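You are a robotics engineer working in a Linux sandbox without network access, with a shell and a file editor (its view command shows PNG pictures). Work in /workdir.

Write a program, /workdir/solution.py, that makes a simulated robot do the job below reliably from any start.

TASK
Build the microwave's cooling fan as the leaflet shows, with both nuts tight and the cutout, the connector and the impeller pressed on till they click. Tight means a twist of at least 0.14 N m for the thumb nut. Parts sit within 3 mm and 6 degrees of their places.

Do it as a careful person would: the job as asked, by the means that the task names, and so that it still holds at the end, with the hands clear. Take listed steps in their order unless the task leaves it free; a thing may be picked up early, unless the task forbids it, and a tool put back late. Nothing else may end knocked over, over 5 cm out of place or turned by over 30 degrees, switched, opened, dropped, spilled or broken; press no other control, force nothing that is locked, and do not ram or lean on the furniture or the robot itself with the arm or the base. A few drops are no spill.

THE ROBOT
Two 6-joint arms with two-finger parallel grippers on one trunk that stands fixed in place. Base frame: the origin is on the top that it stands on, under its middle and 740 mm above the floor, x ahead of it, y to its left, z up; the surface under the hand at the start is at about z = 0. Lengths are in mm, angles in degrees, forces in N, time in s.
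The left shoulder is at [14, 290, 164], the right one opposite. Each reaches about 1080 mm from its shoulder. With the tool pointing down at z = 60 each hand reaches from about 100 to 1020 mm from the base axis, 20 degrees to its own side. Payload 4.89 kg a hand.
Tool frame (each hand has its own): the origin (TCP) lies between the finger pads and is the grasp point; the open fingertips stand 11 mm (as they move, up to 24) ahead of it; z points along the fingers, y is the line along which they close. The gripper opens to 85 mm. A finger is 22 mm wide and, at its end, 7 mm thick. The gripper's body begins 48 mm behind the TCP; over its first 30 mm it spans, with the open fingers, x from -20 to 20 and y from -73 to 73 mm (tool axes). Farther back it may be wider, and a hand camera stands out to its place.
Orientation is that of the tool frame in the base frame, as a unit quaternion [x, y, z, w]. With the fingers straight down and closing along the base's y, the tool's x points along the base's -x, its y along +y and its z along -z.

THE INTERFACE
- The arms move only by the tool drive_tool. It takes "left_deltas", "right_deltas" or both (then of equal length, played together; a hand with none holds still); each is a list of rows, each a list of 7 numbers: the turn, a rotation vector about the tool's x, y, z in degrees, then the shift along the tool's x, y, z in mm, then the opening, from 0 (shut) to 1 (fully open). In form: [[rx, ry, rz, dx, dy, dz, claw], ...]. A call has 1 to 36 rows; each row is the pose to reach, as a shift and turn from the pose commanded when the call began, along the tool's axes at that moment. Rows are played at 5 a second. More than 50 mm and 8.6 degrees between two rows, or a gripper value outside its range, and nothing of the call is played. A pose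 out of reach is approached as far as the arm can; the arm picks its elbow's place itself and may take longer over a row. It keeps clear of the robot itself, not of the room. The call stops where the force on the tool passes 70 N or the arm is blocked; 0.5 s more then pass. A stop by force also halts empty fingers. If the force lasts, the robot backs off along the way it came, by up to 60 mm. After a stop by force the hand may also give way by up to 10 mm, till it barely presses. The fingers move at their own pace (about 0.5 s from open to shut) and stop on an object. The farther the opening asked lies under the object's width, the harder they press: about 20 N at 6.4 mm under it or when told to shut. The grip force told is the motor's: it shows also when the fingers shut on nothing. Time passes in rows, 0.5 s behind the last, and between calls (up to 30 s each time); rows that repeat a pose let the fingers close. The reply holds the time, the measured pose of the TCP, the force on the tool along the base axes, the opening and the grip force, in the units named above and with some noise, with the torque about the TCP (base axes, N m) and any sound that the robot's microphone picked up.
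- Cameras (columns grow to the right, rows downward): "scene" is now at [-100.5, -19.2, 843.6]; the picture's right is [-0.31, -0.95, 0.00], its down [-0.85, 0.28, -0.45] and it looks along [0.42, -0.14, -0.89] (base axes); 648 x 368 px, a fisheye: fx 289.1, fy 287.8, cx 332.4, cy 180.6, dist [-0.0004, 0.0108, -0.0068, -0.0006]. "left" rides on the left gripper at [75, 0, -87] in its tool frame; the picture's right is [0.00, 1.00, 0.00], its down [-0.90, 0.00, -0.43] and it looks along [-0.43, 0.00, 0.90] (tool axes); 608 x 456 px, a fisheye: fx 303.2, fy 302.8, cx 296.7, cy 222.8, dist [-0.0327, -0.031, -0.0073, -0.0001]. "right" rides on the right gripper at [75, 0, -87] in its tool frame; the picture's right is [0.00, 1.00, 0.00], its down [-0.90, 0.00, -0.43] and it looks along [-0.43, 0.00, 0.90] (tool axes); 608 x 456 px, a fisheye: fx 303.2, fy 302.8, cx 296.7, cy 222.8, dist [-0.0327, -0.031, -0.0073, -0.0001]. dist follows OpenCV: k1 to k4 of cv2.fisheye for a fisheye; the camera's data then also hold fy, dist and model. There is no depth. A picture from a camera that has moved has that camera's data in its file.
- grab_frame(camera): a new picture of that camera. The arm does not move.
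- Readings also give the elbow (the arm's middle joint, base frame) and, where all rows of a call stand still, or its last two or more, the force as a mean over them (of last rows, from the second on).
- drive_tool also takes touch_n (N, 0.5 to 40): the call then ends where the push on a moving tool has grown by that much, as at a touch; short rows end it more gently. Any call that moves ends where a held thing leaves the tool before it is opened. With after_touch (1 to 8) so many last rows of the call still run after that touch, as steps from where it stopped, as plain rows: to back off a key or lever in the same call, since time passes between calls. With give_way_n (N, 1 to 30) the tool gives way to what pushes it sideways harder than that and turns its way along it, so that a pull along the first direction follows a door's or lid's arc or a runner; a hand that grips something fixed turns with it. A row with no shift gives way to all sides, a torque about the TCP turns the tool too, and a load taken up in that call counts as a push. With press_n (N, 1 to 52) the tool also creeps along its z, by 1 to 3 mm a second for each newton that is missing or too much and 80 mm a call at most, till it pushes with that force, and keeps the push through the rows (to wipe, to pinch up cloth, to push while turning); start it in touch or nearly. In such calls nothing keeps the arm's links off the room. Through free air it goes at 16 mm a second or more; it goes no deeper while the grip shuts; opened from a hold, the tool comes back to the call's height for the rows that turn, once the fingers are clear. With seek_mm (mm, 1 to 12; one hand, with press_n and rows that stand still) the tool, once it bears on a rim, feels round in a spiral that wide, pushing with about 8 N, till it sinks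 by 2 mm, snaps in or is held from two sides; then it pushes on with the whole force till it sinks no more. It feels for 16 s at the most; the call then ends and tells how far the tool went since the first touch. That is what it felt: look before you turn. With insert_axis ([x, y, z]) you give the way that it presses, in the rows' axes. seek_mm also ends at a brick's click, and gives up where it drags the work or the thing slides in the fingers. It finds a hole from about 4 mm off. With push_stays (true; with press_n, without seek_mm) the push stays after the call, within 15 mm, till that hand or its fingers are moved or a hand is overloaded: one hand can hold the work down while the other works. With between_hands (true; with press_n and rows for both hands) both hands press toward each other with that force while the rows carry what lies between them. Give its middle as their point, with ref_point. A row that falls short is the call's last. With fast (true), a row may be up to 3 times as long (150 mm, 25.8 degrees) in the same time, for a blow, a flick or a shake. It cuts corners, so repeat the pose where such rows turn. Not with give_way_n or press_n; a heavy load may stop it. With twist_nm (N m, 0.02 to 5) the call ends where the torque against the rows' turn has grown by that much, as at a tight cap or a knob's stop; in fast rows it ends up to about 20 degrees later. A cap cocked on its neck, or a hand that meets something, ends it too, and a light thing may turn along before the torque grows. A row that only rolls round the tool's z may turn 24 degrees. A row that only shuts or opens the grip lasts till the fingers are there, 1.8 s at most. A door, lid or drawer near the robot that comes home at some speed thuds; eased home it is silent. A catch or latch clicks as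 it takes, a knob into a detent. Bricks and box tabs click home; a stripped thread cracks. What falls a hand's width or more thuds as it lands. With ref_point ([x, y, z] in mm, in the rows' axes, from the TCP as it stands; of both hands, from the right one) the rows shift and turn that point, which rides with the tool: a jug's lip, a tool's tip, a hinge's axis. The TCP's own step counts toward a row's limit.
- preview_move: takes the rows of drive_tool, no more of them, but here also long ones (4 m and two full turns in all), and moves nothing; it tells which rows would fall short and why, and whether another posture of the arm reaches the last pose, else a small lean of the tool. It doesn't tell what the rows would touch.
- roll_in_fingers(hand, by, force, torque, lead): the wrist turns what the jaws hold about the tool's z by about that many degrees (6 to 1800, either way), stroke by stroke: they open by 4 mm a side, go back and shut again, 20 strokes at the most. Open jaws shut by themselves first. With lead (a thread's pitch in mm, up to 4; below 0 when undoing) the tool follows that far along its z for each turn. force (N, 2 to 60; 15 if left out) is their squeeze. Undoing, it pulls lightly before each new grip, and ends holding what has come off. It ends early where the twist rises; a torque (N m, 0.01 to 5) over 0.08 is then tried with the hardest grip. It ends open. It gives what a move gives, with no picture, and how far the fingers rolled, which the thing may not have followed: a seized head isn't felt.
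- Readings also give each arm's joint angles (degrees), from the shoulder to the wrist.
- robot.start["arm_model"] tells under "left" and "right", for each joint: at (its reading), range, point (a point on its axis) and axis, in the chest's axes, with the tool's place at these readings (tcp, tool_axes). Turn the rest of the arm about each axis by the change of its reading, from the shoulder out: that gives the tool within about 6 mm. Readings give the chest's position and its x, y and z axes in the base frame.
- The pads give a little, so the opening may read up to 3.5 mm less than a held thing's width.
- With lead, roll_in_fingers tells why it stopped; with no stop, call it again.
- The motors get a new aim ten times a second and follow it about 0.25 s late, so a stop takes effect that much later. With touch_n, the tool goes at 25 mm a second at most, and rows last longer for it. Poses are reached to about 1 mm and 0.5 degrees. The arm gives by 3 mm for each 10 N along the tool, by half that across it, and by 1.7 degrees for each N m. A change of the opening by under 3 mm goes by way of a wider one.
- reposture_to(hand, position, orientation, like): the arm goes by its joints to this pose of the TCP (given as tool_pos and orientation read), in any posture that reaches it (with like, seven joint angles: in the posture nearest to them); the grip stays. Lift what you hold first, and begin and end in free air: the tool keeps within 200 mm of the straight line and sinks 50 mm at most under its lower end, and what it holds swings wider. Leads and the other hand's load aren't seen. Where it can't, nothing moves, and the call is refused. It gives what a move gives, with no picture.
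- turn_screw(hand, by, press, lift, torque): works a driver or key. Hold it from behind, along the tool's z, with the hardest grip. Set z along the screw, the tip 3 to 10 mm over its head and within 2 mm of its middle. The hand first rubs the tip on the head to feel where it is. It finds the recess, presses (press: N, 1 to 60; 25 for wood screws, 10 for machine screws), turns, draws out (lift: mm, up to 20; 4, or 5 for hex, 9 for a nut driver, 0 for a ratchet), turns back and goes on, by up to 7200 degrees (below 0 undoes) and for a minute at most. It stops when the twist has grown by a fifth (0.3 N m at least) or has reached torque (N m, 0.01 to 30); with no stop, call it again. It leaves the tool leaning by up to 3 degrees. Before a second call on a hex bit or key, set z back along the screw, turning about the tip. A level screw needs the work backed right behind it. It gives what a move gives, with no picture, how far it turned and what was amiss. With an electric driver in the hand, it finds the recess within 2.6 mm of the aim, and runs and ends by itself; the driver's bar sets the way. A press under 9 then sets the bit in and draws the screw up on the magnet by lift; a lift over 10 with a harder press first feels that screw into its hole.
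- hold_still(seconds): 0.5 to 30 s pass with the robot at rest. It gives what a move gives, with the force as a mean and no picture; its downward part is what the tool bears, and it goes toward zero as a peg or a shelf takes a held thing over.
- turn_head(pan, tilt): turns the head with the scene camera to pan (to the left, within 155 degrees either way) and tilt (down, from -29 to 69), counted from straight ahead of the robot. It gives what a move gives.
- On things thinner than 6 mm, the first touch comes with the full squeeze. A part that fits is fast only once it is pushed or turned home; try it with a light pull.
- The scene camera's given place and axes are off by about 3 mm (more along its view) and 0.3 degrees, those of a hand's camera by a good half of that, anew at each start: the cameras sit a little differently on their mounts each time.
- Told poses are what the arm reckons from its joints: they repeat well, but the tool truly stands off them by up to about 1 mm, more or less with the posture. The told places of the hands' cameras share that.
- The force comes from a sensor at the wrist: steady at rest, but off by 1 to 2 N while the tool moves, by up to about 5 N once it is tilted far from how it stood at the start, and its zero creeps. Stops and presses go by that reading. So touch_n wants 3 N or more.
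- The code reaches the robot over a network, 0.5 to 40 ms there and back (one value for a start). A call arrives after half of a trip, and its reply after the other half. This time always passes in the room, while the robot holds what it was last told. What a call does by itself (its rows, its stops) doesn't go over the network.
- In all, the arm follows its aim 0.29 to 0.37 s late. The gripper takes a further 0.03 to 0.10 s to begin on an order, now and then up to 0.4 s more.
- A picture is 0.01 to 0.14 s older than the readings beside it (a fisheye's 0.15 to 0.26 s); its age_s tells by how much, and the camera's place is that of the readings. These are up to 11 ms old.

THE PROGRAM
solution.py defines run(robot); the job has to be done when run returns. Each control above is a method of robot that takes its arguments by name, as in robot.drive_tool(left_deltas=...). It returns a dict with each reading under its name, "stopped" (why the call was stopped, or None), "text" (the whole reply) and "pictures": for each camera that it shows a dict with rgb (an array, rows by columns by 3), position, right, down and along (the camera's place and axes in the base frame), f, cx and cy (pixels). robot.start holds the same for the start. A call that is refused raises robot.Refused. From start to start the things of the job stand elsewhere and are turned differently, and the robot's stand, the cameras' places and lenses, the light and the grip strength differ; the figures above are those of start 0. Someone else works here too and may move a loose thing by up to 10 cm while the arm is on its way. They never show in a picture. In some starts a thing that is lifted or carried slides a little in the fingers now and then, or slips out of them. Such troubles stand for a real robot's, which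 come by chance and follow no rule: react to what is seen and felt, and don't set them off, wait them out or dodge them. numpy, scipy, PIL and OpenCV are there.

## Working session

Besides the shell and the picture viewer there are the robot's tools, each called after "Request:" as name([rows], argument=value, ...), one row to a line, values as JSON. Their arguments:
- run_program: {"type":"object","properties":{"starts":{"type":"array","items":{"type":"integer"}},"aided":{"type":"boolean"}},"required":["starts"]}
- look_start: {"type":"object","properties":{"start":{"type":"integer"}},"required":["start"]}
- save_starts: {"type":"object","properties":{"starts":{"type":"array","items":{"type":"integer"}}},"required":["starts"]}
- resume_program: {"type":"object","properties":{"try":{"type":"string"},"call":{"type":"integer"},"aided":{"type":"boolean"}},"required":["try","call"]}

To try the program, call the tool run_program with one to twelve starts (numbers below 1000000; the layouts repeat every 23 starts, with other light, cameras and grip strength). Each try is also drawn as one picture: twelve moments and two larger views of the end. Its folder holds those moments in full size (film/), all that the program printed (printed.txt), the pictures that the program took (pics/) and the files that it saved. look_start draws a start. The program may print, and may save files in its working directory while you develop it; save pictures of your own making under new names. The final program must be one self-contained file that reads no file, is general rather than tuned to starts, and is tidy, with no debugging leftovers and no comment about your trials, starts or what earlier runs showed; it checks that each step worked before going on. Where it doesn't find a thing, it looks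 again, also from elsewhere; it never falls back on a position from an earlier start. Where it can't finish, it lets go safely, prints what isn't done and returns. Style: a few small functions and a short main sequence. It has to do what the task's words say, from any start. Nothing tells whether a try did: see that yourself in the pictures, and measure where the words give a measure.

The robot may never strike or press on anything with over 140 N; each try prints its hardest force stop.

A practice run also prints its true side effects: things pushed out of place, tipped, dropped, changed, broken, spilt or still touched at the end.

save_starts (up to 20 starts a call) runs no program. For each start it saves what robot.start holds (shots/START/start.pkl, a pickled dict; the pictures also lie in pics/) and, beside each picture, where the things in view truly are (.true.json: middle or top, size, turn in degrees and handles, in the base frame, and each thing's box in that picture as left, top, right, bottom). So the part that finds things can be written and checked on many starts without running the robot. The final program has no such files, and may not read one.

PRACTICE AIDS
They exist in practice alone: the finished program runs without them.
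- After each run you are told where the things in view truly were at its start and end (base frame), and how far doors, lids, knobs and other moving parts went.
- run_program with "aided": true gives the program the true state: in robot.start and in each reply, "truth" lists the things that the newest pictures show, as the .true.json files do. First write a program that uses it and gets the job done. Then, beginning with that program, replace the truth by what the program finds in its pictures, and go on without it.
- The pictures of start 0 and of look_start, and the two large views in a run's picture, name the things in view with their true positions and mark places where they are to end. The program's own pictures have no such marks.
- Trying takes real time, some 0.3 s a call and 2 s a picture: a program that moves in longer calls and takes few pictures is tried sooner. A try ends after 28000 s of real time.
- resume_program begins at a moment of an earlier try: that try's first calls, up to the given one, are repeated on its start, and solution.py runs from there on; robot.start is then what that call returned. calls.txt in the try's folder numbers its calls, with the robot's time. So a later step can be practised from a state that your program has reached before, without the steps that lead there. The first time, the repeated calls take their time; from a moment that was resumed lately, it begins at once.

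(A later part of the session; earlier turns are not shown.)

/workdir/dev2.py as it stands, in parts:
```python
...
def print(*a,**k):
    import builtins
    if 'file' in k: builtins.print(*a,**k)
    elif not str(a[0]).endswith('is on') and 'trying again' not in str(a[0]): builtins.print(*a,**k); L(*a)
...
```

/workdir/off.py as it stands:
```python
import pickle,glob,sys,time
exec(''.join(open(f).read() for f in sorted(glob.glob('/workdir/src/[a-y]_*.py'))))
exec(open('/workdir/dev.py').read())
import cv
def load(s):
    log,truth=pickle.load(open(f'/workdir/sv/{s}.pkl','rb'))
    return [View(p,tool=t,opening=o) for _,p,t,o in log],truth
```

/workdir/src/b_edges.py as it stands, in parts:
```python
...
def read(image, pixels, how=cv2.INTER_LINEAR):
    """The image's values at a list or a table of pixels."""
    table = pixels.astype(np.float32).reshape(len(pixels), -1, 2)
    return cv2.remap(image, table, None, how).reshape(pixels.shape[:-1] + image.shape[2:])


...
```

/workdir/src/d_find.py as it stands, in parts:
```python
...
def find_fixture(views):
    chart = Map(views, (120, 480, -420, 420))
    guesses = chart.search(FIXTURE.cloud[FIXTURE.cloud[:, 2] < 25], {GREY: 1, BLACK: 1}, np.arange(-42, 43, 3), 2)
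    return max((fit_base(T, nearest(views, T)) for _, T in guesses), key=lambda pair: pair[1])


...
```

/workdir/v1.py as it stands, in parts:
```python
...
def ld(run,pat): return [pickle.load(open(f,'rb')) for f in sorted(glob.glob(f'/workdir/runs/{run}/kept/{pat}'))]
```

```bash
cd /workdir; cat lg.sh v1.py sm.py; cat dev.py; ls runs | tail -12
```

```text
#!/bin/bash
# lg.sh run from to
awk -v a=$2 -v b=$3 '$1>=a && $1<=b' runs/$1/log.txt | sed -E 's/ +/ /g; s/\[ /[/g; s/true-est/te/; s/bearing |nylon |bronze |thumb |motor |thermal |fan //g; s/np.float32//g; s/stops so far[^/]*\/ //; s/\(the readings.*//' | grep -v "> stops so far" | cut -c1-${4:-170}
exec(open('/workdir/off.py').read())
def V(src): return View(*src)
def ld(run,pat): return [pickle.load(open(f,'rb')) for f in sorted(glob.glob(f'/workdir/runs/{run}/kept/{pat}'))]
import sys,re,glob
# compact log: anomalies only
for d in sys.argv[1:]:
    print('#####',d); step=''; prev=[]
    for l in open(f'runs/{d}/log.txt'):
        l=re.sub(r' +',' ',l.rstrip()).replace('[ ','[').replace('np.float32','').replace('true-est','te').replace('bearing ','').replace('nylon ','').replace('bronze ','').replace('thumb ','').replace('motor ','').replace('thermal ','').replace('fan ','')
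        if '=====' in l: step=l; prev=[]; continue
        bad=any(k in l for k in ('TROUBLE','Stopped','Traceback','Error',' near ','setdown','none','force on','blocked','leant','out of reach','left the','thud','crack','slid','cal right F','cal left F'))
        if 'stock' in l and "MISSING []" not in l: print(l[:20],l[l.index('MISSING'):])
        if bad:
            if step: print(step); step=''
            for p in prev[-2:] if 'TROUBLE' in l else []: print('  ',p[:170])
            print(l[:200]); prev=[]
        elif 'PV' not in l: prev.append(l)
import pickle, os, time
np.set_printoptions(precision=2,suppress=True,linewidth=170)
def extra(rep): return ' / '.join(l for l in rep['text'].split('\n') if not l.startswith(('time','left_','right_','chest','head','left joints','right joints')))
def ps(T): return f"{T[:3,3]} yaw {yaw_of(T):.1f} lean {turn_of(pose(yaw=-yaw_of(T))@T@(DOWN if T[2,2]<0 else np.eye(4)))[:2]}"
_k=[0]
def show(tag,shape,T,views,S=300,covers=()):
    ims=[]
    for v in views:
        eye=apply(inv(T),v.camera[:3,3]); P,_=shape.edges(eye); uv=v.pixels(apply(T,P[~shape.hides(P,eye)]))
        lo=uv.min(0); hi=uv.max(0); sz=(hi-lo).max()*1.2+24; lo=(lo+hi)/2-sz/2; k=S/sz
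        M=np.array([[k,0,-lo[0]*k],[0,k,-lo[1]*k]])
        im=cv2.warpAffine(v.image.clip(0,255).astype(np.uint8),M,(S,S),flags=cv2.INTER_CUBIC)
        for p,ok in zip(uv,v.sees(uv)): cv2.circle(im,tuple(((p-lo)*k*8).astype(int).tolist()),5,(0,255,255) if ok else (255,0,255),-1,shift=3)
        im=im[::-1,::-1].copy(); cv2.putText(im,tag,(3,14),0,.45,(255,255,0)); ims.append(im)
    os.makedirs('fits',exist_ok=True); _k[0]+=1
    cv2.imwrite(f'fits/{_k[0]:03d}_{tag.split()[0]}.png',np.hstack(ims)[:,:,::-1])
BYNAME={k.name:k for k in KINDS}
def from_truth(t):
    k=BYNAME[t['name']]; c=np.array(t['centre']); yaw=t['yaw']+90
    T=pose(c,yaw)
    if k is stator: T=T@pose(turn=(0,-t['tilt'],0))
    mid=(k.shape.low+k.shape.high)/2
    if k is connector: mid[0]=0
    return Part(k,T@pose(-mid))
def middle_of(p):
    mid=(p.kind.shape.low+p.kind.shape.high)/2
    if p.kind is connector: mid[0]=0
    return apply(p.T,mid)
025_start8
026_start8
027_start11
027_start12
027_start13
027_start14
027_start15
027_start23
027_start25
027_start26
027_start31
027_start33
```

```bash
cd /workdir; ./lg.sh 027_start11 500 760 230 | head -90
```

```text
 520 971 > stopped in row 15 (right hand): the torque grew by the amount asked
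 522 987 > fingers rolled: 19.0 / strokes: 2 / stopped: the twist at the wrist rose to the torque asked for
 524 995 > fingers rolled: 40.0 / strokes: 1
 528 998 confirm True 0.87 [0.3 -0.1] te [0.3 0.7 -0.5] tilt 0
 528 998 ===== the connector
 529 998 plan 0s connector 19.9 right w 13 19 [281.8 -249.2 31.3] y7 t0.0 | [335.9 -132.3 95.3] y180 t0.0
 536 1006 seen [282.2 -248.7 0. ] y-177 t0.0 d [0.4 0.5 0. ] sh 0.70 0.74 te [-0.2 0.7 0.4] tilt 0 dyaw 0
 539 1010 shut 13.0 [281.8 -248.8 31.9] y3 t0.3
 543 1018 TROUBLE a connector has slid in the fingers
 546 1025 lower [-0.1 -0.5 1. ]
 548 1027 setdown connector [442.2 -158.7 0. ] y-150 t0.0
 549 1027 plan 0s connector 7.3 right w 13 26 [442.2 -158.7 31.3] y30 t0.0 | [335.9 -132.3 95.3] y180 t0.0
 556 1036 seen [447.2 -155.8 -0. ] y-161 t0.0 d [5. 2.9 -0. ] sh 0.21 0.44 te [-2.2 -0.2 3.4] tilt 44 dyaw 3
 559 1041 shut 13.3 [446.9 -156. 30.7] y19 t0.4
 563 1048 sight d [1.2 0.1 10. ] [-0.1 -0.4 -1.8] sh 0.53 base [0.1 -0. ] te [0.2 0.4 13.5] tilt 46 dyaw -2
 567 1052 press 4 [0.3 0. -2.3] [0.2, -0.4, 0.6] None
 567 1052 lower [0.1 -0.3 -5.4]
 568 1053 press 15 [0. 0.8 -5.2] [-0.1, 1.0, 8.9] None
 569 1054 press 22 [0.4 0.1 -0.3] [-2.7, -0.6, 22.5] None
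 570 1056 press 26 [0.5 -0.3 -0.4] [-2.9, -1.3, 24.0] None
 570 1056 TROUBLE the connector has not clicked
 574 1063 press 4 [0. 0.3 -2.2] [-0.9, -0.3, 0.7] None
 574 1063 lower [0.2 -0.8 -10.2]
 576 1066 setdown connector [442.2 -158.7 0. ] y-150 t0.0
 577 1066 plan 0s connector 7.3 right w 13 26 [442.2 -158.7 31.3] y30 t0.0 | [335.9 -132.3 95.3] y180 t0.0
 584 1074 seen [443.5 -157.2 0. ] y39 t0.0 d [1.3 1.5 0. ] sh 0.56 0.45 te [-0.5 1.2 1.4] tilt 84 dyaw -179
 585 1074 plan 0s connector 4.9 right w 13 26 [443.5 -157.2 31.3] y39 t0.0 | [335.9 -132.3 95.3] y-0 t0.0
 591 1082 seen [443.5 -157.2 0. ] y39 t0.0 d [0. 0. 0.] sh 0.46 0.35 te [-0.5 1.2 1.4] tilt 84 dyaw -179
 591 1082 TROUBLE a connector is not where it was
 625 1134 stock 37s impeller(432,316,-0,t1|1.57) shroud(191,-545,-2,t0|1.22) cutout(61,-298,-0,t0|1.49) connector(445,-156,0,t0|1.33) MISSING []
 626 1134 plan 0s connector 5.0 right w 13 26 [443.6 -157.4 31.3] y45 t0.0 | [335.9 -132.3 95.3] y-0 t0.0
 633 1174 seen [443.6 -157.4 0. ] y45 t0.0 d [0. 0. 0.] sh 0.45 0.30 te [-0.6 1.4 1.4] tilt 84 dyaw 175
 633 1174 TROUBLE a connector is not where it was
 643 1186 near [445. -156. 9.] [('connector', '[442.9 -157.2 0. ] y-142 t0.0', np.float64(1.3), 'te [0.1 1.2 1.4] tilt 84 dyaw 2')] TRUTH [('connector', [443.0, -156.0, 10.0], 84)]
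 644 1186 plan 0s connector 7.3 right w 13 26 [442.9 -157.2 31.3] y38 t0.0 | [335.9 -132.3 95.3] y180 t0.0
 651 1200 seen [442.9 -157.2 0. ] y-142 t0.0 d [0. 0. 0.] sh 0.49 0.38 te [0.1 1.2 1.4] tilt 84 dyaw 2
 651 1200 TROUBLE a connector is not where it was
 661 1213 near [441. -159. 9.] [('connector', '[443.2 -157. -0. ] y36 t0.0', np.float64(1.31), 'te [-0.2 1. 1.4] tilt 84 dyaw -176')] TRUTH [('connector', [443.0, -156.0, 10.0], 84)]
 662 1213 plan 0s connector 4.8 right w 13 26 [443.2 -157. 31.3] y36 t0.0 | [335.9 -132.3 95.3] y-0 t0.0
 669 1227 seen [443.2 -157. -0. ] y36 t0.0 d [0. 0. 0.] sh 0.49 0.32 te [-0.2 1. 1.4] tilt 85 dyaw -176
 669 1227 TROUBLE a connector is not where it was
 702 1277 stock 34s impeller(432,316,-1,t1|1.57) shroud(191,-544,-0,t0|1.21) cutout(61,-298,0,t0|1.55) connector(446,-155,0,t0|1.35) MISSING []
 703 1277 plan 0s connector 4.9 right w 13 26 [443.9 -156.9 31.3] y40 t0.0 | [335.9 -132.3 95.3] y-0 t0.0
 710 1315 seen [443.9 -156.9 0. ] y36 t0.0 d [-0. 0. -0.] sh 0.49 0.44 te [-0.9 0.9 1.4] tilt 85 dyaw -176
 713 1320 shut 13.0 [444.2 -157.5 31.6] y36 t0.5
 717 1324 sight d [-0.9 -1.2 0. ] [-0.1 -0.3 1.1] sh 0.43 base [0.1 0.1] te [-1.1 1. 1.7] tilt 85 dyaw -178
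 720 1327 lower [0.8 -0. -0.2]
 721 1329 press 15 [0.2 0.3 -0.5] [-3.3, -1.9, 14.9] None
 722 1330 press 22 [0.3 -0.1 -1. ] [-2.5, -0.9, 18.2] None
 723 1331 press 26 [0.1 0.2 -0.5] [-3.2, -4.2, 26.9] None
 723 1331 TROUBLE the connector has not clicked
 726 1334 lower [-0.8 0.2 -1.6]
 728 1336 setdown connector [437.8 -81.3 0. ] y30 t0.0
 729 1336 plan 0s connector 5.4 right w 13 26 [437.8 -81.3 31.3] y30 t0.0 | [335.9 -132.3 95.3] y-0 t0.0
 736 1345 seen [437.8 -81.3 0. ] y30 t0.0 d [0. 0. 0.] sh 0.12 0.08 te [-12.8 -10.7 0.4] tilt 90 dyaw 171
 736 1345 TROUBLE a connector is not where it was
 746 1358 near [440. -80. 9.] [('connector', '[425.1 -92.2 0. ] y20 t0.0', np.float64(1.38), 'te [-0.1 0.2 0.4] tilt 90 dyaw -179')] TRUTH [('connector', [425.0, -92.0, 9.0], 90)]
 747 1358 plan 0s connector 5.0 right w 13 26 [425.1 -92.2 31.3] y20 t0.0 | [335.9 -132.3 95.3] y-0 t0.0
 754 1374 seen [425.1 -91.7 0. ] y19 t0.0 d [0. 0.5 0. ] sh 0.51 0.61 te [-0.1 -0.3 0.4] tilt 90 dyaw -178
 757 1379 shut 13.3 [424.4 -91.3 31.7] y19 t0.3
```

```bash
cd /workdir; ls runs/027_start11/ | head -40 | tr '\n' ' '; echo; ls runs/027_start11/pics | grep -E "^0?(5[3-6])" | head -30; ls runs/027_start11/pics | wc -l; ls runs/027_start11/pics | tail -5; ls runs/027_start11/kept | tail -32 | tr '\n' ' '; cat w1.py; cat off.py
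```

```text
calls.txt film film.png fits kept log.txt pics printed.txt pv.txt solution.py st_177.pkl st_228.pkl st_251.pkl st_273.pkl st_297.pkl st_320.pkl st_343.pkl st_365.pkl st_390.pkl st_415.pkl st_463.pkl st_528.pkl st_58.pkl 
053_right.json
053_right.png
056_right.json
056_right.png
533_right.json
533_right.png
536_right.json
536_right.png
543_right.json
543_right.png
324
864_right.png
870_right.json
870_right.png
873_right.json
873_right.png
0406_held.pkl 0415_put.pkl 0423_seen.pkl 0430_held.pkl 0463_put.pkl 0471_seen.pkl 0488_seen.pkl 0495_held.pkl 0528_put.pkl 0536_seen.pkl 0556_seen.pkl 0563_held.pkl 0584_seen.pkl 0591_seen.pkl 0625_stock.pkl 0625_survey.pkl 0633_seen.pkl 0643_near.pkl 0651_seen.pkl 0661_near.pkl 0669_seen.pkl 0702_stock.pkl 0702_survey.pkl 0710_seen.pkl 0717_held.pkl 0736_seen.pkl 0746_near.pkl 0754_seen.pkl 0761_held.pkl 0807_stock.pkl 0807_survey.pkl 0815_seen.pkl import cv2,numpy as np,sys
ims=[cv2.imread(f) for f in sys.argv[2:]]
h=max(i.shape[0] for i in ims); ims=[np.pad(i,((0,h-i.shape[0]),(0,0),(0,0))) for i in ims]
n=int(sys.argv[1]); rows=[np.hstack(ims[k:k+n]) for k in range(0,len(ims),n)]; w=max(r.shape[1] for r in rows)
cv2.imwrite('v/w.png',np.vstack([np.pad(r,((0,0),(0,w-r.shape[1]),(0,0))) for r in rows]))
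import pickle,glob,sys,time
exec(''.join(open(f).read() for f in sorted(glob.glob('/workdir/src/[a-y]_*.py'))))
exec(open('/workdir/dev.py').read())
import cv
def load(s):
    log,truth=pickle.load(open(f'/workdir/sv/{s}.pkl','rb'))
    return [View(p,tool=t,opening=o) for _,p,t,o in log],truth
```

```bash
cd /workdir; R=runs/027_start11; python3 w1.py 2 $R/pics/536_right.png $R/pics/543_right.png $R/pics/556_right.png $R/pics/563_right.png; sed -n 536,550p $R/calls.txt | cut -c1-200
```

```text
536 1005.6 s grab_frame
537 1007.0 s drive_tool
538 1009.0 s drive_tool
539 1010.2 s drive_tool
540 1011.2 s drive_tool
541 1016.9 s drive_tool
542 1017.9 s hold_still
543 1017.9 s grab_frame
544 1018.0 s preview_move
545 1023.1 s drive_tool
546 1024.7 s drive_tool
547 1025.9 s drive_tool
548 1027.1 s drive_tool
549 1027.2 s preview_move
550 1028.1 s drive_tool[ WARN:0@0.034] global loadsave.cpp:275 findDecoder imread_('runs/027_start11/pics/556_right.png'): can't open/read file: check file path/integrity
[ WARN:0@0.034] global loadsave.cpp:275 findDecoder imread_('runs/027_start11/pics/563_right.png'): can't open/read file: check file path/integrity
Traceback (most recent call last):
  File "/workdir/w1.py", line 3, in <module>
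    h=max(i.shape[0] for i in ims); ims=[np.pad(i,((0,h-i.shape[0]),(0,0),(0,0))) for i in ims]
  File "/workdir/w1.py", line 3, in <genexpr>
    h=max(i.shape[0] for i in ims); ims=[np.pad(i,((0,h-i.shape[0]),(0,0),(0,0))) for i in ims]
          ^^^^^^^
AttributeError: 'NoneType' object has no attribute 'shape'
```

View /workdir/v/w.png

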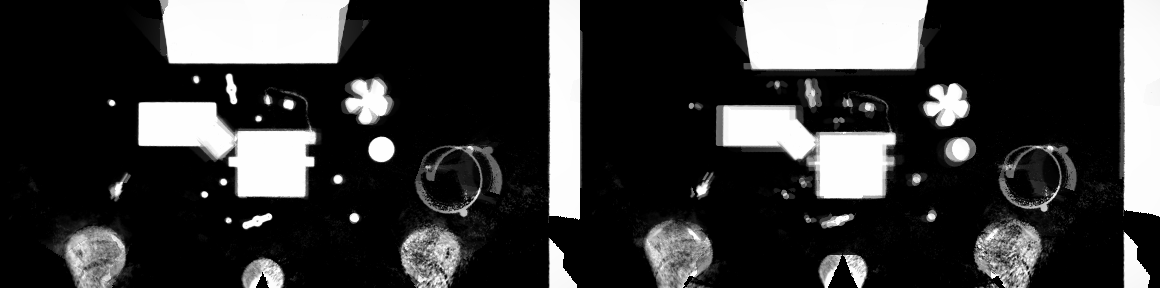

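```bash
cd /workdir; cat > t.py <<'E'
exec(open('v1.py').read())
R='027_start11'
ims=[cv2.imread(f'runs/{R}/pics/{n}_right.png') for n in (536,543)]
ims.append(ld(R,'0556_seen*')[0][0][1][0]['rgb'][:,:,::-1])
ims.append(ld(R,'0563_held*')[0][0][0]['rgb'][:,:,::-1])
ims=[i[::-1,::-1] for i in ims]
cv2.imwrite('v/w.png',np.vstack([np.hstack(ims[:2]),np.hstack(ims[2:])]))
E
OMP_NUM_THREADS=1 python3 t.py
```

```text
(no output)
```

View /workdir/v/w.png

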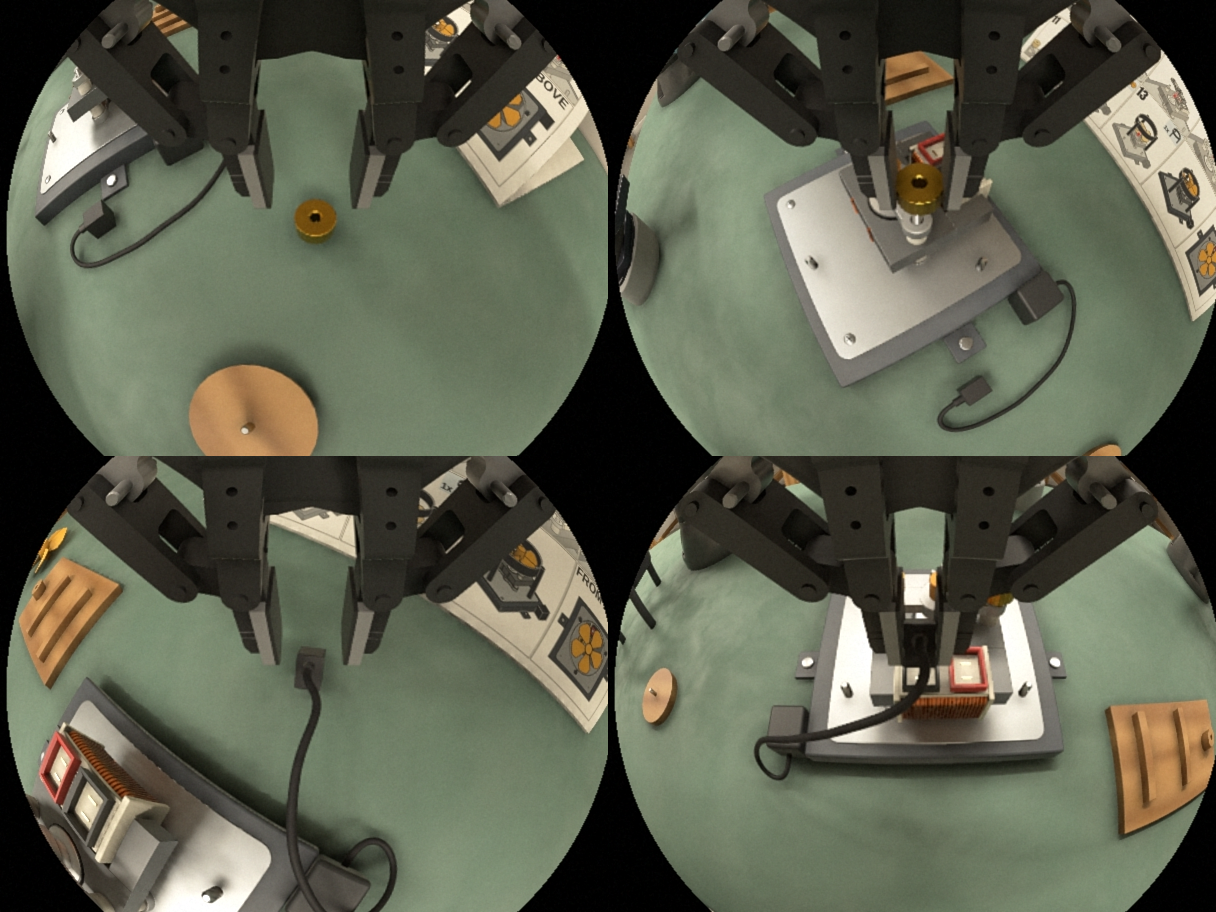

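```bash
cd /workdir; R=runs/027_start11; grep grab_frame $R/calls.txt | awk '{print $1}' > /tmp/a; ls $R/pics/*.png | sed 's/.*\///' | grep -v "^000" > /tmp/b; paste /tmp/a /tmp/b | awk '$1>525 && $1<600'; wc -l /tmp/a /tmp/b
```

```text
528	578_right.png
533	583_right.png
536	586_right.png
543	594_right.png
553	604_right.png
556	607_right.png
563	614_right.png
581	633_right.png
584	636_right.png
588	640_right.png
591	643_right.png
596	648_left.png
599	651_left.png
 159 /tmp/a
 159 /tmp/b
 318 total
```

```bash
cd /workdir; cat > t.py <<'E'
import cv2,numpy as np
R='027_start11'
ims=[cv2.imread(f'runs/{R}/pics/{n}_right.png')[::-1,::-1] for n in (586,594)]
ims+= [cv2.resize(i[110:260,204:404],(608,456),interpolation=cv2.INTER_CUBIC) for i in ims]
cv2.imwrite('v/w.png',np.vstack([np.hstack(ims[:2]),np.hstack(ims[2:])]))
E
OMP_NUM_THREADS=1 python3 t.py
```

```text
(no output)
```

View /workdir/v/w.png

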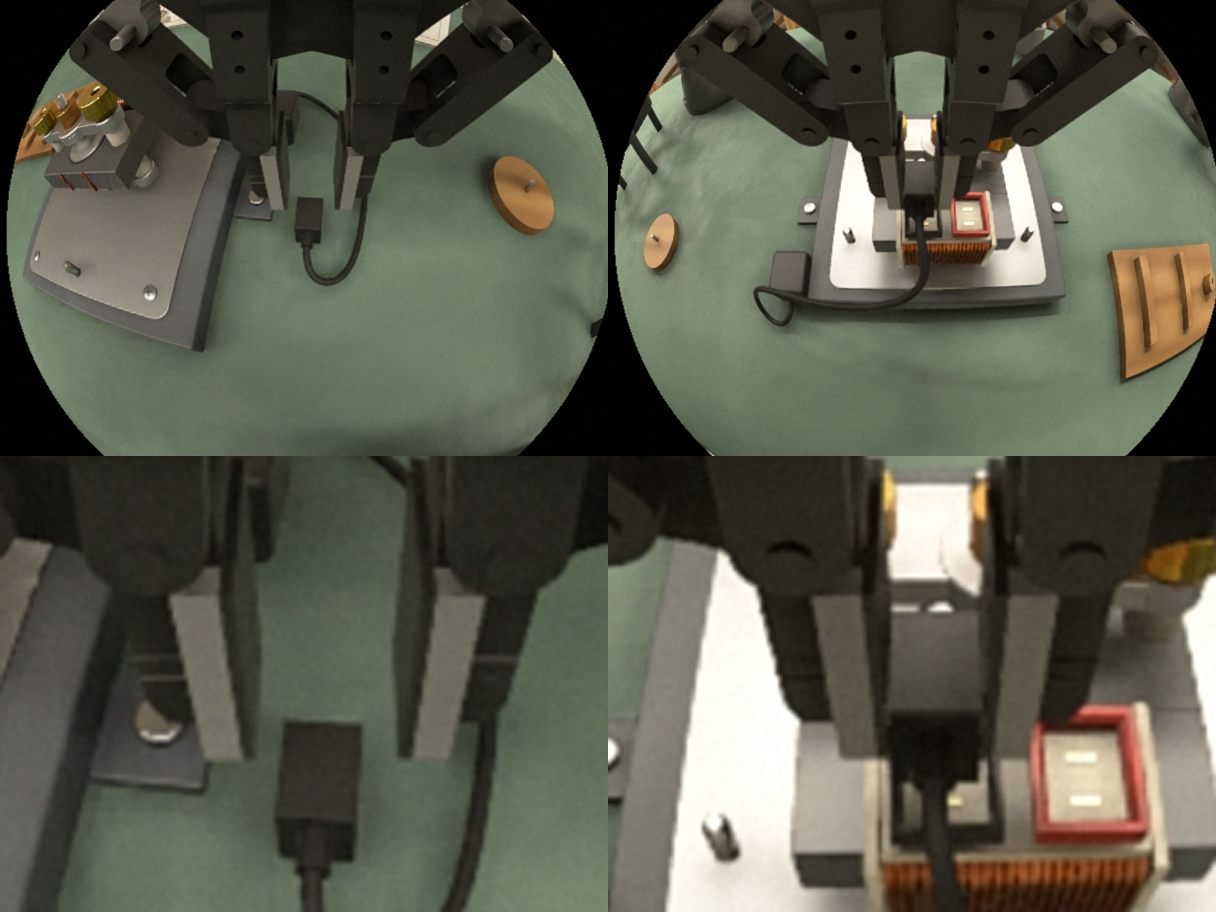

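```bash
cd /workdir
for r in 027_start23 027_start11; do echo "## $r"; ./lg.sh $r 0 527 250 | grep -B3 -A3 -E "left the" | grep -v PV | cut -c1-250; done
```

```text
## 027_start23
 336 565 seen [303.2 -208.6 -0. ] y-0 t0.0 d [0.6 0. -0. ] sh 0.79 0.83 te [-0.2 0.6 0.5] tilt 0
 339 569 shut 20.4 [302.7 -208.8 32.8] y60 t0.3
 340 570 TROUBLE a nut has slipped from the fingers
 341 571 > stopped in row 1 (right hand): the held thing left the tool
 350 582 near [303. -209. 22.] [('nut', '[303.3 -209.3 -0. ] y0 t0.0', np.float64(1.55), 'te [-0.3 1.3 0.5] tilt 0')] TRUTH [('nut', [193.0, -261.0, 8.0], 0), ('nut', [303.0, -208.0, 8.0], 0)]
 351 582 plan 0s nut 4.6 right w 20 33 [303.3 -209.3 32.6] y60 t0.0 | [294.9 -40.5 113.6] y60 t0.0
 358 591 seen [303.5 -209.1 -0. ] y0 t0.0 d [0.3 0.3 0. ] sh 0.79 0.81 te [-0.5 1.1 0.5] tilt 0
--
 399 706 plan 0s nut 12.1 right w 20 33 [195.7 -260.2 34.6] y45 t15.0 | [442. -238. 34.6] y45 t15.0
 406 717 seen [193.8 -262.2 -0. ] y0 t0.0 d [0.1 -0. -0. ] sh 0.86 0.90 te [-0.8 1.2 0.5] tilt 0
 409 722 shut 20.8 [195.8 -259.9 35.1] y45 t15.1
 412 725 > stopped in row 8 (right hand): the held thing left the tool
 412 725 TROUBLE a nut has slipped from the fingers
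 422 739 near [345. -235. 45.] [('nut', '[211.6 -257.7 -0. ] y0 t0.0', np.float64(1.62), 'te [-0.6 1.7 0.5] tilt 0')] TRUTH [('nut', [211.0, -256.0, 8.0], 0), ('nut', [295.0, -40.0, 83.0], 0)]
 422 739 plan 0s none
## 027_start11
 59 101 plan 1s impeller 11.1 left w 26 39 [399.5 -100.7 57.1] y-9 t2.2 | [397.2 359.7 56.8] y6 t15.0
 66 141 seen [386.6 -100.1 2.1] y87 t16.6 d [0.3 0.5 0.3] sh 0.76 0.67 te [-1.4 -0. -0.3] tilt 17 dyaw 17
 69 146 shut 25.6 [400.4 -100.8 58.2] y-9 t2.4
 72 151 > stopped in row 18 (left hand): the held thing left the tool
 72 151 TROUBLE a impeller has slipped from the fingers
 82 164 near [423. 327. 57.] [('impeller', '[432. 316.4 -0.4] y101 t0.6', (1.59), 'te [-2.5 -0.7 0.4] tilt 0 dyaw 18')] TRUTH [('impeller', [429.0, 317.0, 20.0], 0)]
 84 169 plan 0s bridge 16.9 right w 25 38 [133.2 23.8 25.6] y82 t0.0 | [294.9 -120.7 45.6] y90 t0.0
 91 181 seen [132.9 23.8 0. ] y-7 t0.0 d [-0.3 0. -0. ] sh 0.66 0.64 te [0.1 0.2 -0. ] tilt 0 dyaw 0
 94 187 shut 24.8 [133. 23.2 26.2] y83 t0.1
 95 188 TROUBLE a bridge has slipped from the fingers
 96 189 > stopped in row 3 (right hand): the held thing left the tool
 96 189 TROUBLE the right arm did not get through
 129 240 stock 44s impeller(432,316,-0,t1|1.58) stator(164,-36,16,t8|1.49) shroud(191,-545,-0,t0|1.20) bridge(134,26,-0,t0|1.40) bridge(42,211,-0,t0|1.40) rotor(241,241,0,t0|1.46) bush(222,318,0,t0|1.63) nut(144,-183,-0,t0|1.61) spacer(409,-87,0,t0|1
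 130 240 plan 0s bridge 12.9 right w 25 38 [133.5 25.9 25.6] y81 t0.0 | [294.9 -120.7 45.6] y90 t0.0
 137 280 seen [133.2 25.8 -0. ] y171 t0.0 d [-0.4 -0.1 -0. ] sh 0.63 0.69 te [-0.2 0.2 0. ] tilt 0 dyaw 1
 140 286 shut 24.8 [133.3 25.9 26. ] y82 t0.5
 142 289 > stopped in row 7 (right hand): the held thing left the tool
 142 289 TROUBLE a bridge has slipped from the fingers
 152 301 near [246. -58. 94.] [('bridge', '[163.9 38.2 -0. ] y75 t0.0', np.float64(1.37), 'te [0.1 0.8 0. ] tilt 180 dyaw 0')] TRUTH [('bridge', [164.0, 39.0, 4.0], 180)]
 154 321 plan 0s bridge 31.0 left w 25 38 [39.5 209.3 27.7] y39 t15.0 | [294.9 -117.9 47.7] y-90 t15.0
```

```bash
cd /workdir; grep -n "===== the shroud" runs/027_start25/log.txt; awk '/===== the impeller/{f=1} f' runs/027_start25/log.txt | sed -E 's/ +/ /g' | cut -c1-210 | head -50; echo; awk '/===== the right thumb/{f=1} f' runs/027_start31/log.txt | sed -E 's/ +/ /g' | cut -c1-260 | head -14; grep nut runs/027_start31/pv.txt | head -20 | cut -c1-150
```

```text
136: 490   858 ===== the shroud
 467 825 ===== the impeller
 469 830 plan 0s impeller 9.5 left w 26 39 [429.3 64.9 55.9] y-19 t3.6 | [293.3 81.8 142.8] y-48 t15.0
 476 841 seen [416.2 71.4 1.3] y28 t18.4 d [ 0.2 -0.2 0.2] sh 0.78 0.69 true-est [-0.1 0.5 0. ] tilt 19 dyaw 21
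 479 846 shut 26.0 [429.6 64.8 56. ] y-18 t3.6
 483 850 sight d [ 0.2 0.4 -0.1] [-0.3 0.3 0. ] sh 0.59 base [0. 0.2] true-est [0.9 1.8 0.1] tilt 1 dyaw 18
 486 854 > heard: snap / stopped in row 5 (left hand): touch
 486 854 lower [ 0.7 -0. -0. ]
 490 858 confirm True 0.68 [-0.6 0.3] true-est [ 1.4 1.6 -0. ] tilt 0 dyaw 18
 490 858 ===== the shroud
 494 863 PV {"r:robot's body": 2}
 494 863 plan 0s fan shroud 23.7 left w 2.5 15.5 [ 237.9 -132.3 77.6] y-42 t62.8 | [348.6 107.3 141.8] y-60 t15.0
 501 876 seen [ 286.9 -253.7 43.1] y138 t77.4 d [ 0. 0.7 -0.5] sh 0.66 0.72 true-est [-4.3 -2.5 -9.1] tilt 78 dyaw -42
 504 882 shut 4.1 [ 238.5 -132.1 78.5] y-42 t63.0
 506 885 TROUBLE the fingers did not get hold of a fan shroud
 511 892 PV {"r:robot's body": 2, "l:robot's body": 1}
 511 892 plan 0s fan shroud 38.6 left w 2.5 15.5 [ 238. -131.8 77.8] y-42 t62.4 | [348.6 107.3 141.8] y-60 t15.0
 517 904 seen [ 284.3 -255. 43.3] y135 t77.5 d [-2.6 -1.3 0.2] sh 0.70 0.77 true-est [-5.3 -1.9 -9.2] tilt 78 dyaw -42
 520 910 shut 4.1 [ 241.5 -130.4 78.3] y-45 t63.1
 522 912 TROUBLE the fingers did not get hold of a fan shroud
 525 919 PV {"r:robot's body": 1}
 525 919 plan 0s fan shroud 26.2 left w 2.5 15.5 [ 241.3 -130.9 77.9] y135 t62.6 | [244.6 112.4 141.8] y-120 t15.0
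 531 932 seen [ 279.9 -256.3 43.3] y131 t77.6 d [-4.4 -1.3 0. ] sh 0.58 0.66 true-est [-4. -1.9 -9.2] tilt 78 dyaw -41
 533 936 > left hand out of reach, approached as far as the arm can: row 4 (row 4: joint 6 at its end (1 is at the shoulder); short by 6.0 mm and 1.0 degrees)
 534 938 TROUBLE the fingers did not get hold of a fan shroud
 568 990 stock 68s shroud(247,-220,44,t78|1.35) MISSING []
 571 1021 PV {"r:robot's body": 2}
 573 1026 plan 0s fan shroud 23.6 left w 2.5 15.5 [ 245.3 -130.8 77.2] y-48 t63.0 | [348.6 107.3 141.8] y-60 t15.0
 580 1039 seen [ 280.5 -256.4 43.4] y131 t77.5 d [-0.5 1.1 -0.3] sh 0.70 0.73 true-est [-4.6 -1.7 -9.3] tilt 78 dyaw -41
 582 1044 > the left forearm leant on something, up to 11 N
 583 1045 > the left forearm leant on something, up to 11 N
 583 1045 shut 4.1 [ 245.3 -130.1 78.8] y-49 t63.0
 584 1046 > the left forearm leant on something, up to 9 N
 585 1048 > the left forearm leant on something, up to 6 N
 585 1048 TROUBLE the fingers did not get hold of a fan shroud
 589 1055 PV {"r:robot's body": 2}
 589 1055 plan 0s fan shroud 38.5 left w 2.5 15.5 [ 245.2 -129.9 77.9] y-49 t62.6 | [348.6 107.3 141.8] y-60 t15.0
 595 1066 seen [ 277.3 -257.3 43.2] y128 t77.5 d [-3.2 -0.9 -0.2] sh 0.73 0.79 true-est [-5.4 -1.5 -9.2] tilt 78 dyaw -42
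 597 1071 > the left forearm leant on something, up to 27 N
 598 1073 > the left forearm leant on something, up to 27 N
 598 1073 shut 3.6 [ 248.3 -129.5 77.6] y-52 t62.9
 599 1074 > the left forearm leant on something, up to 25 N
 600 1076 > the left forearm leant on something, up to 23 N
 600 1076 TROUBLE the fingers did not get hold of a fan shroud
 603 1082 PV {"r:robot's body": 1}
 603 1082 plan 0s fan shroud 53.4 left w 2.5 15.5 [ 248.7 -129.1 77.7] y-52 t62.6 | [348.6 107.3 141.8] y-60 t15.0
 609 1094 seen [ 274.8 -262.6 43.4] y125 t77.5 d [-2.4 -5.2 0.1] sh 0.70 0.80 true-est [-5.1 -1. -9.3] tilt 78 dyaw -42
 611 1099 > the left forearm leant on something, up to 51 N / hardest press of base, trunk or arm so far: 51 N
 612 1100 > the left forearm leant on something, up to 50 N / hardest press of base, trunk or arm so far: 51 N
 612 1100 shut 3.2 [ 252.3 -131.5 77.2] y-55 t62.4
 613 1101 > the left forearm leant on something, up to 45 N / heard: pop / hardest press of base, trunk or arm so far: 51 N

 333 585 ===== the right thumb nut
 333 585 plan 0s none
 339 585 plan 0s none
 339 585 TROUBLE a thumb nut cannot be reached
 340 587 PV {"r:robot's body": 6}
 349 599 near [ 85. -321. 7.] [('thumb nut', '[ 84.7 -322.3 -0. ] y0 t0.0', np.float64(1.5), 'true-est [0.3 2.3 0.5] tilt 0')] TRUTH [('thumb nut', [85.0, -320.0, 8.0], 0)]
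 349 599 plan 0s none
 355 599 plan 0s none
 355 599 TROUBLE a thumb nut cannot be reached
 356 604 PV {"r:robot's body": 6}
 364 614 near [ 85. -322. 7.] [('thumb nut', '[ 84.6 -322.1 -0. ] y-0 t0.0', np.float64(1.51), 'true-est [0.4 2.1 0.5] tilt 0')] TRUTH [('thumb nut', [85.0, -320.0, 8.0], 0)]
 364 614 plan 0s none
 370 614 plan 0s none
 370 614 TROUBLE a thumb nut cannot be reached
1 r nut [ 135. -135.   33.] [ 48. 263. 275.  12.   0.  -0.   0.] 
0 r nut [  88. -310.   33.] [ 47. 252. 204.  28.  -0.  45.  -0.] ort: row 18 (row 17: the arm would meet the robot's body; short by 17.0 mm and 0.0 de
0 r nut [  88. -310.   33.] [  47.  252.  204. -152.    0.  -45.   -0.] ort: row 15 (row 14: the arm would meet the robot's body; short by 17.0 mm and
0 r nut [  85. -309.   33.] [ 57. 250. 204.  33.  -0.  45.  -0.] ort: row 20 (row 20: the arm would meet the robot's body; short by 75.0 mm and 0.0 de
0 r nut [  91. -311.   33.] [ 37. 249. 204.  23.  -0.  45.  -0.] ort: row 12 (row 11: the arm would meet the robot's body; short by 25.0 mm and 0.0 de
0 r nut [  85. -309.   33.] [  57.  250.  204. -147.    0.  -45.   -0.] ort: row 15 (row 15: the arm would meet the robot's body; short by 75.0 mm and
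0 r nut [  91. -311.   33.] [  37.  249.  204. -157.    0.  -45.   -0.] ort: row 15 (row 14: the arm would meet the robot's body; short by 25.0 mm and
0 r nut [  88. -311.   33.] [ 47. 251. 204.  28.   0.  45.   0.] ort: row 12 (row 12: the arm would meet the robot's body; short by 3.0 mm and 0.0 deg
0 r nut [  88. -311.   33.] [  47.  251.  204. -152.   -0.  -45.    0.] ort: row 16 (row 16: the arm would meet the robot's body; short by 3.0 mm and 
0 r nut [  85. -310.   33.] [ 57. 249. 204.  33.   0.  45.   0.] ort: row 13 (row 12: the arm would meet the robot's body; short by 10.0 mm and 0.0 de
0 r nut [  91. -312.   33.] [ 37. 248. 204.  23.   0.  45.   0.] ort: row 12 (row 11: the arm would meet the robot's body; short by 15.0 mm and 0.0 de
0 r nut [  85. -310.   33.] [  57.  249.  204. -147.   -0.  -45.    0.] ort: row 17 (row 16: the arm would meet the robot's body; short by 10.0 mm and
0 r nut [  91. -312.   33.] [  37.  248.  204. -157.   -0.  -45.    0.] ort: row 15 (row 14: the arm would meet the robot's body; short by 15.0 mm and
0 r nut [  88. -310.   33.] [ 47. 251. 204.  28.   0.  45.   0.] ort: row 13 (row 13: the arm would meet the robot's body; short by 4.0 mm and 0.0 deg
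0 r nut [  88. -310.   33.] [  47.  251.  204. -152.   -0.  -45.    0.] ort: row 16 (row 16: the arm would meet the robot's body; short by 4.0 mm and 
0 r nut [  85. -310.   33.] [ 57. 249. 204.  33.   0.  45.   0.] ort: row 13 (row 12: the arm would meet the robot's body; short by 10.0 mm and 0.0 de
0 r nut [  91. -312.   33.] [ 37. 248. 204.  23.   0.  45.   0.] ort: row 12 (row 11: the arm would meet the robot's body; short by 15.0 mm and 0.0 de
0 r nut [  85. -310.   33.] [  57.  249.  204. -147.   -0.  -45.    0.] ort: row 17 (row 16: the arm would meet the robot's body; short by 10.0 mm and
0 r nut [  91. -312.   33.] [  37.  248.  204. -157.   -0.  -45.    0.] ort: row 15 (row 14: the arm would meet the robot's body; short by 15.0 mm and
1 r nut [  89. -310.   33.] [ 47. 251. 204.  28.   0.  45.   0.] 
```

```bash
cd /workdir; cat > t.py <<'E'
import json,glob,numpy as np
ys=[];xs=[]
for s in range(23):
    t=json.load(open(glob.glob(f'shots/{s}/pics/*scene*.true.json')[0])) if glob.glob(f'shots/{s}/pics/*scene*.true.json') else None
    break
import pickle
for s in range(23):
    log,truth=pickle.load(open(f'sv/{s}.pkl','rb'))
    b=[t for t in truth if 'base' in t['name'] or 'fixture' in t['name']][0]['centre']
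    c=np.array([t['centre'] for t in truth if t['name'] in ('bearing bridge','bronze bush','nylon spacer','stator','rotor','thumb nut','motor connector','thermal cutout','impeller','fan shroud')])
    print(s,b[1],'dy',c[:,1].min()-b[1],c[:,1].max()-b[1],'y',c[:,1].min(),c[:,1].max(),'x',c[:,0].min(),c[:,0].max())
E
python3 t.py
```

```text
Traceback (most recent call last):
  File "/workdir/t.py", line 9, in <module>
    b=[t for t in truth if 'base' in t['name'] or 'fixture' in t['name']][0]['centre']
      ~~~~~~~~~~~~~~~~~~~~~~~~~~~~~~~~~~~~~~~~~~~~~~~~~~~~~~~~~~~~~~~~~~~^^^
IndexError: list index out of range
```

```bash
cd /workdir; cat > t.py <<'E'
import pickle,numpy as np
N=('bearing bridge','bronze bush','nylon spacer','stator','rotor','thumb nut','motor connector','thermal cutout','impeller','fan shroud')
for s in range(23):
    log,truth=pickle.load(open(f'sv/{s}.pkl','rb'))
    if s==0: print({t['name'] for t in truth})
    b=[t for t in truth if t['name'] not in N and abs(t['centre'][0]-295)<16 and 'stand' not in t['name']]
    y0=b[0]['centre'][1] if b else np.nan
    P=[t for t in truth if t['name'] in N]; c=np.array([t['centre'] for t in P])
    print(s,y0,'dy',c[:,1].min()-y0,c[:,1].max()-y0,'x',c[:,0].min(),c[:,0].max(),[(t['name'].split()[-1],round(np.hypot(t['centre'][0]-60,abs(t['centre'][1])-420))) for t in P if np.hypot(t['centre'][0]-60,abs(t['centre'][1])-420)<175])
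E
python3 t.py; grep -h -A3 "plan.*shroud" runs/02[47]*/log.txt | grep shut | awk '{print $4}' | tr '\n' ' '
```

```text
{'rotor', 'motor connector', 'bearing bridge', 'thermal cutout', 'thumb nut', 'stator', 'bronze bush', 'impeller', 'nylon spacer', 'fan shroud'}
0 nan dy nan nan x 135.0 454.0 []
1 nan dy nan nan x 119.0 471.0 [('bridge', 136), ('impeller', 168)]
2 nan dy nan nan x 88.0 497.0 [('bridge', 121)]
3 nan dy nan nan x 77.0 534.0 [('bridge', 146), ('cutout', 142), ('nut', 109)]
4 nan dy nan nan x 59.0 445.0 [('bridge', 126), ('bush', 148)]
5 nan dy nan nan x 79.0 465.0 [('cutout', 128), ('bridge', 133)]
6 nan dy nan nan x 96.0 467.0 []
7 nan dy nan nan x 133.0 565.0 [('stator', 174), ('spacer', 122)]
8 nan dy nan nan x 85.0 504.0 [('nut', 104)]
9 nan dy nan nan x 45.0 418.0 [('spacer', 127)]
10 nan dy nan nan x 146.0 499.0 []
11 nan dy nan nan x 42.0 409.0 [('bush', 139), ('spacer', 128), ('nut', 148), ('cutout', 122)]
12 nan dy nan nan x 22.0 432.0 [('spacer', 158), ('cutout', 132)]
13 nan dy nan nan x 87.0 471.0 [('cutout', 150)]
14 nan dy nan nan x 42.0 506.0 [('bridge', 173)]
15 nan dy nan nan x 74.0 502.0 []
16 nan dy nan nan x 89.0 432.0 [('nut', 145), ('cutout', 113)]
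17 173.0 dy -761.0 179.0 x 30.0 515.0 [('bush', 127)]
18 nan dy nan nan x 120.0 517.0 [('bridge', 161), ('nut', 166)]
19 nan dy nan nan x 60.0 499.0 [('rotor', 131), ('spacer', 174), ('cutout', 134), ('nut', 105)]
20 nan dy nan nan x 54.0 480.0 [('nut', 174), ('cutout', 117)]
21 nan dy nan nan x 89.0 410.0 [('bridge', 146)]
22 nan dy nan nan x 134.0 507.0 [('spacer', 139)]
2.8 2.3 2.6 2.2 2.5 2.9 2.4 2.4 4.1 4.1 2.3 2.9 
```

```bash
cd /workdir; cat > t.py <<'E'
import pickle,numpy as np,glob,json
N=('bearing bridge','bronze bush','nylon spacer','stator','rotor','thumb nut','motor connector','thermal cutout','impeller','fan shroud')
exec(open('off.py').read())
for s in range(23):
    views,truth=load(s)
    T,sh=find_fixture(views); y0=T[1,3]
    P=[t for t in truth if t['name'] in N]; c=np.array([t['centre'] for t in P])
    print(s,round(y0),'dy',round(c[:,1].min()-y0),round(c[:,1].max()-y0),'y',c[:,1].min(),c[:,1].max(),end=' | ')
E
OMP_NUM_THREADS=1 python3 t.py
```

```text
0 -72 dy -440 415 y -512.0 343.0 | 1 -118 dy -478 437 y -596.0 319.0 | 2 79 dy -303 380 y -224.0 459.0 | 3 -119 dy -468 403 y -587.0 284.0 | 4 -119 dy -472 470 y -591.0 351.0 | 5 -120 dy -447 433 y -567.0 313.0 | 6 81 dy -407 441 y -326.0 522.0 | 7 -69 dy -490 500 y -559.0 431.0 | 8 -70 dy -445 438 y -515.0 368.0 | 9 -118 dy -432 457 y -550.0 339.0 | 10 -18 dy -464 397 y -482.0 379.0 | 11 -121 dy -428 440 y -549.0 319.0 | 12 -217 dy -453 439 y -670.0 222.0 | 13 -219 dy -482 496 y -701.0 277.0 | 14 83 dy -509 486 y -426.0 569.0 | 15 -220 dy -453 449 y -673.0 229.0 | 16 -119 dy -472 377 y -591.0 258.0 | 17 -120 dy -468 472 y -588.0 352.0 | 18 -120 dy -522 405 y -642.0 285.0 | 19 -118 dy -476 466 y -594.0 348.0 | 20 -119 dy -437 401 y -556.0 282.0 | 21 -19 dy -422 476 y -441.0 457.0 | 22 -120 dy -475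 495 y -595.0 375.0 | 
```

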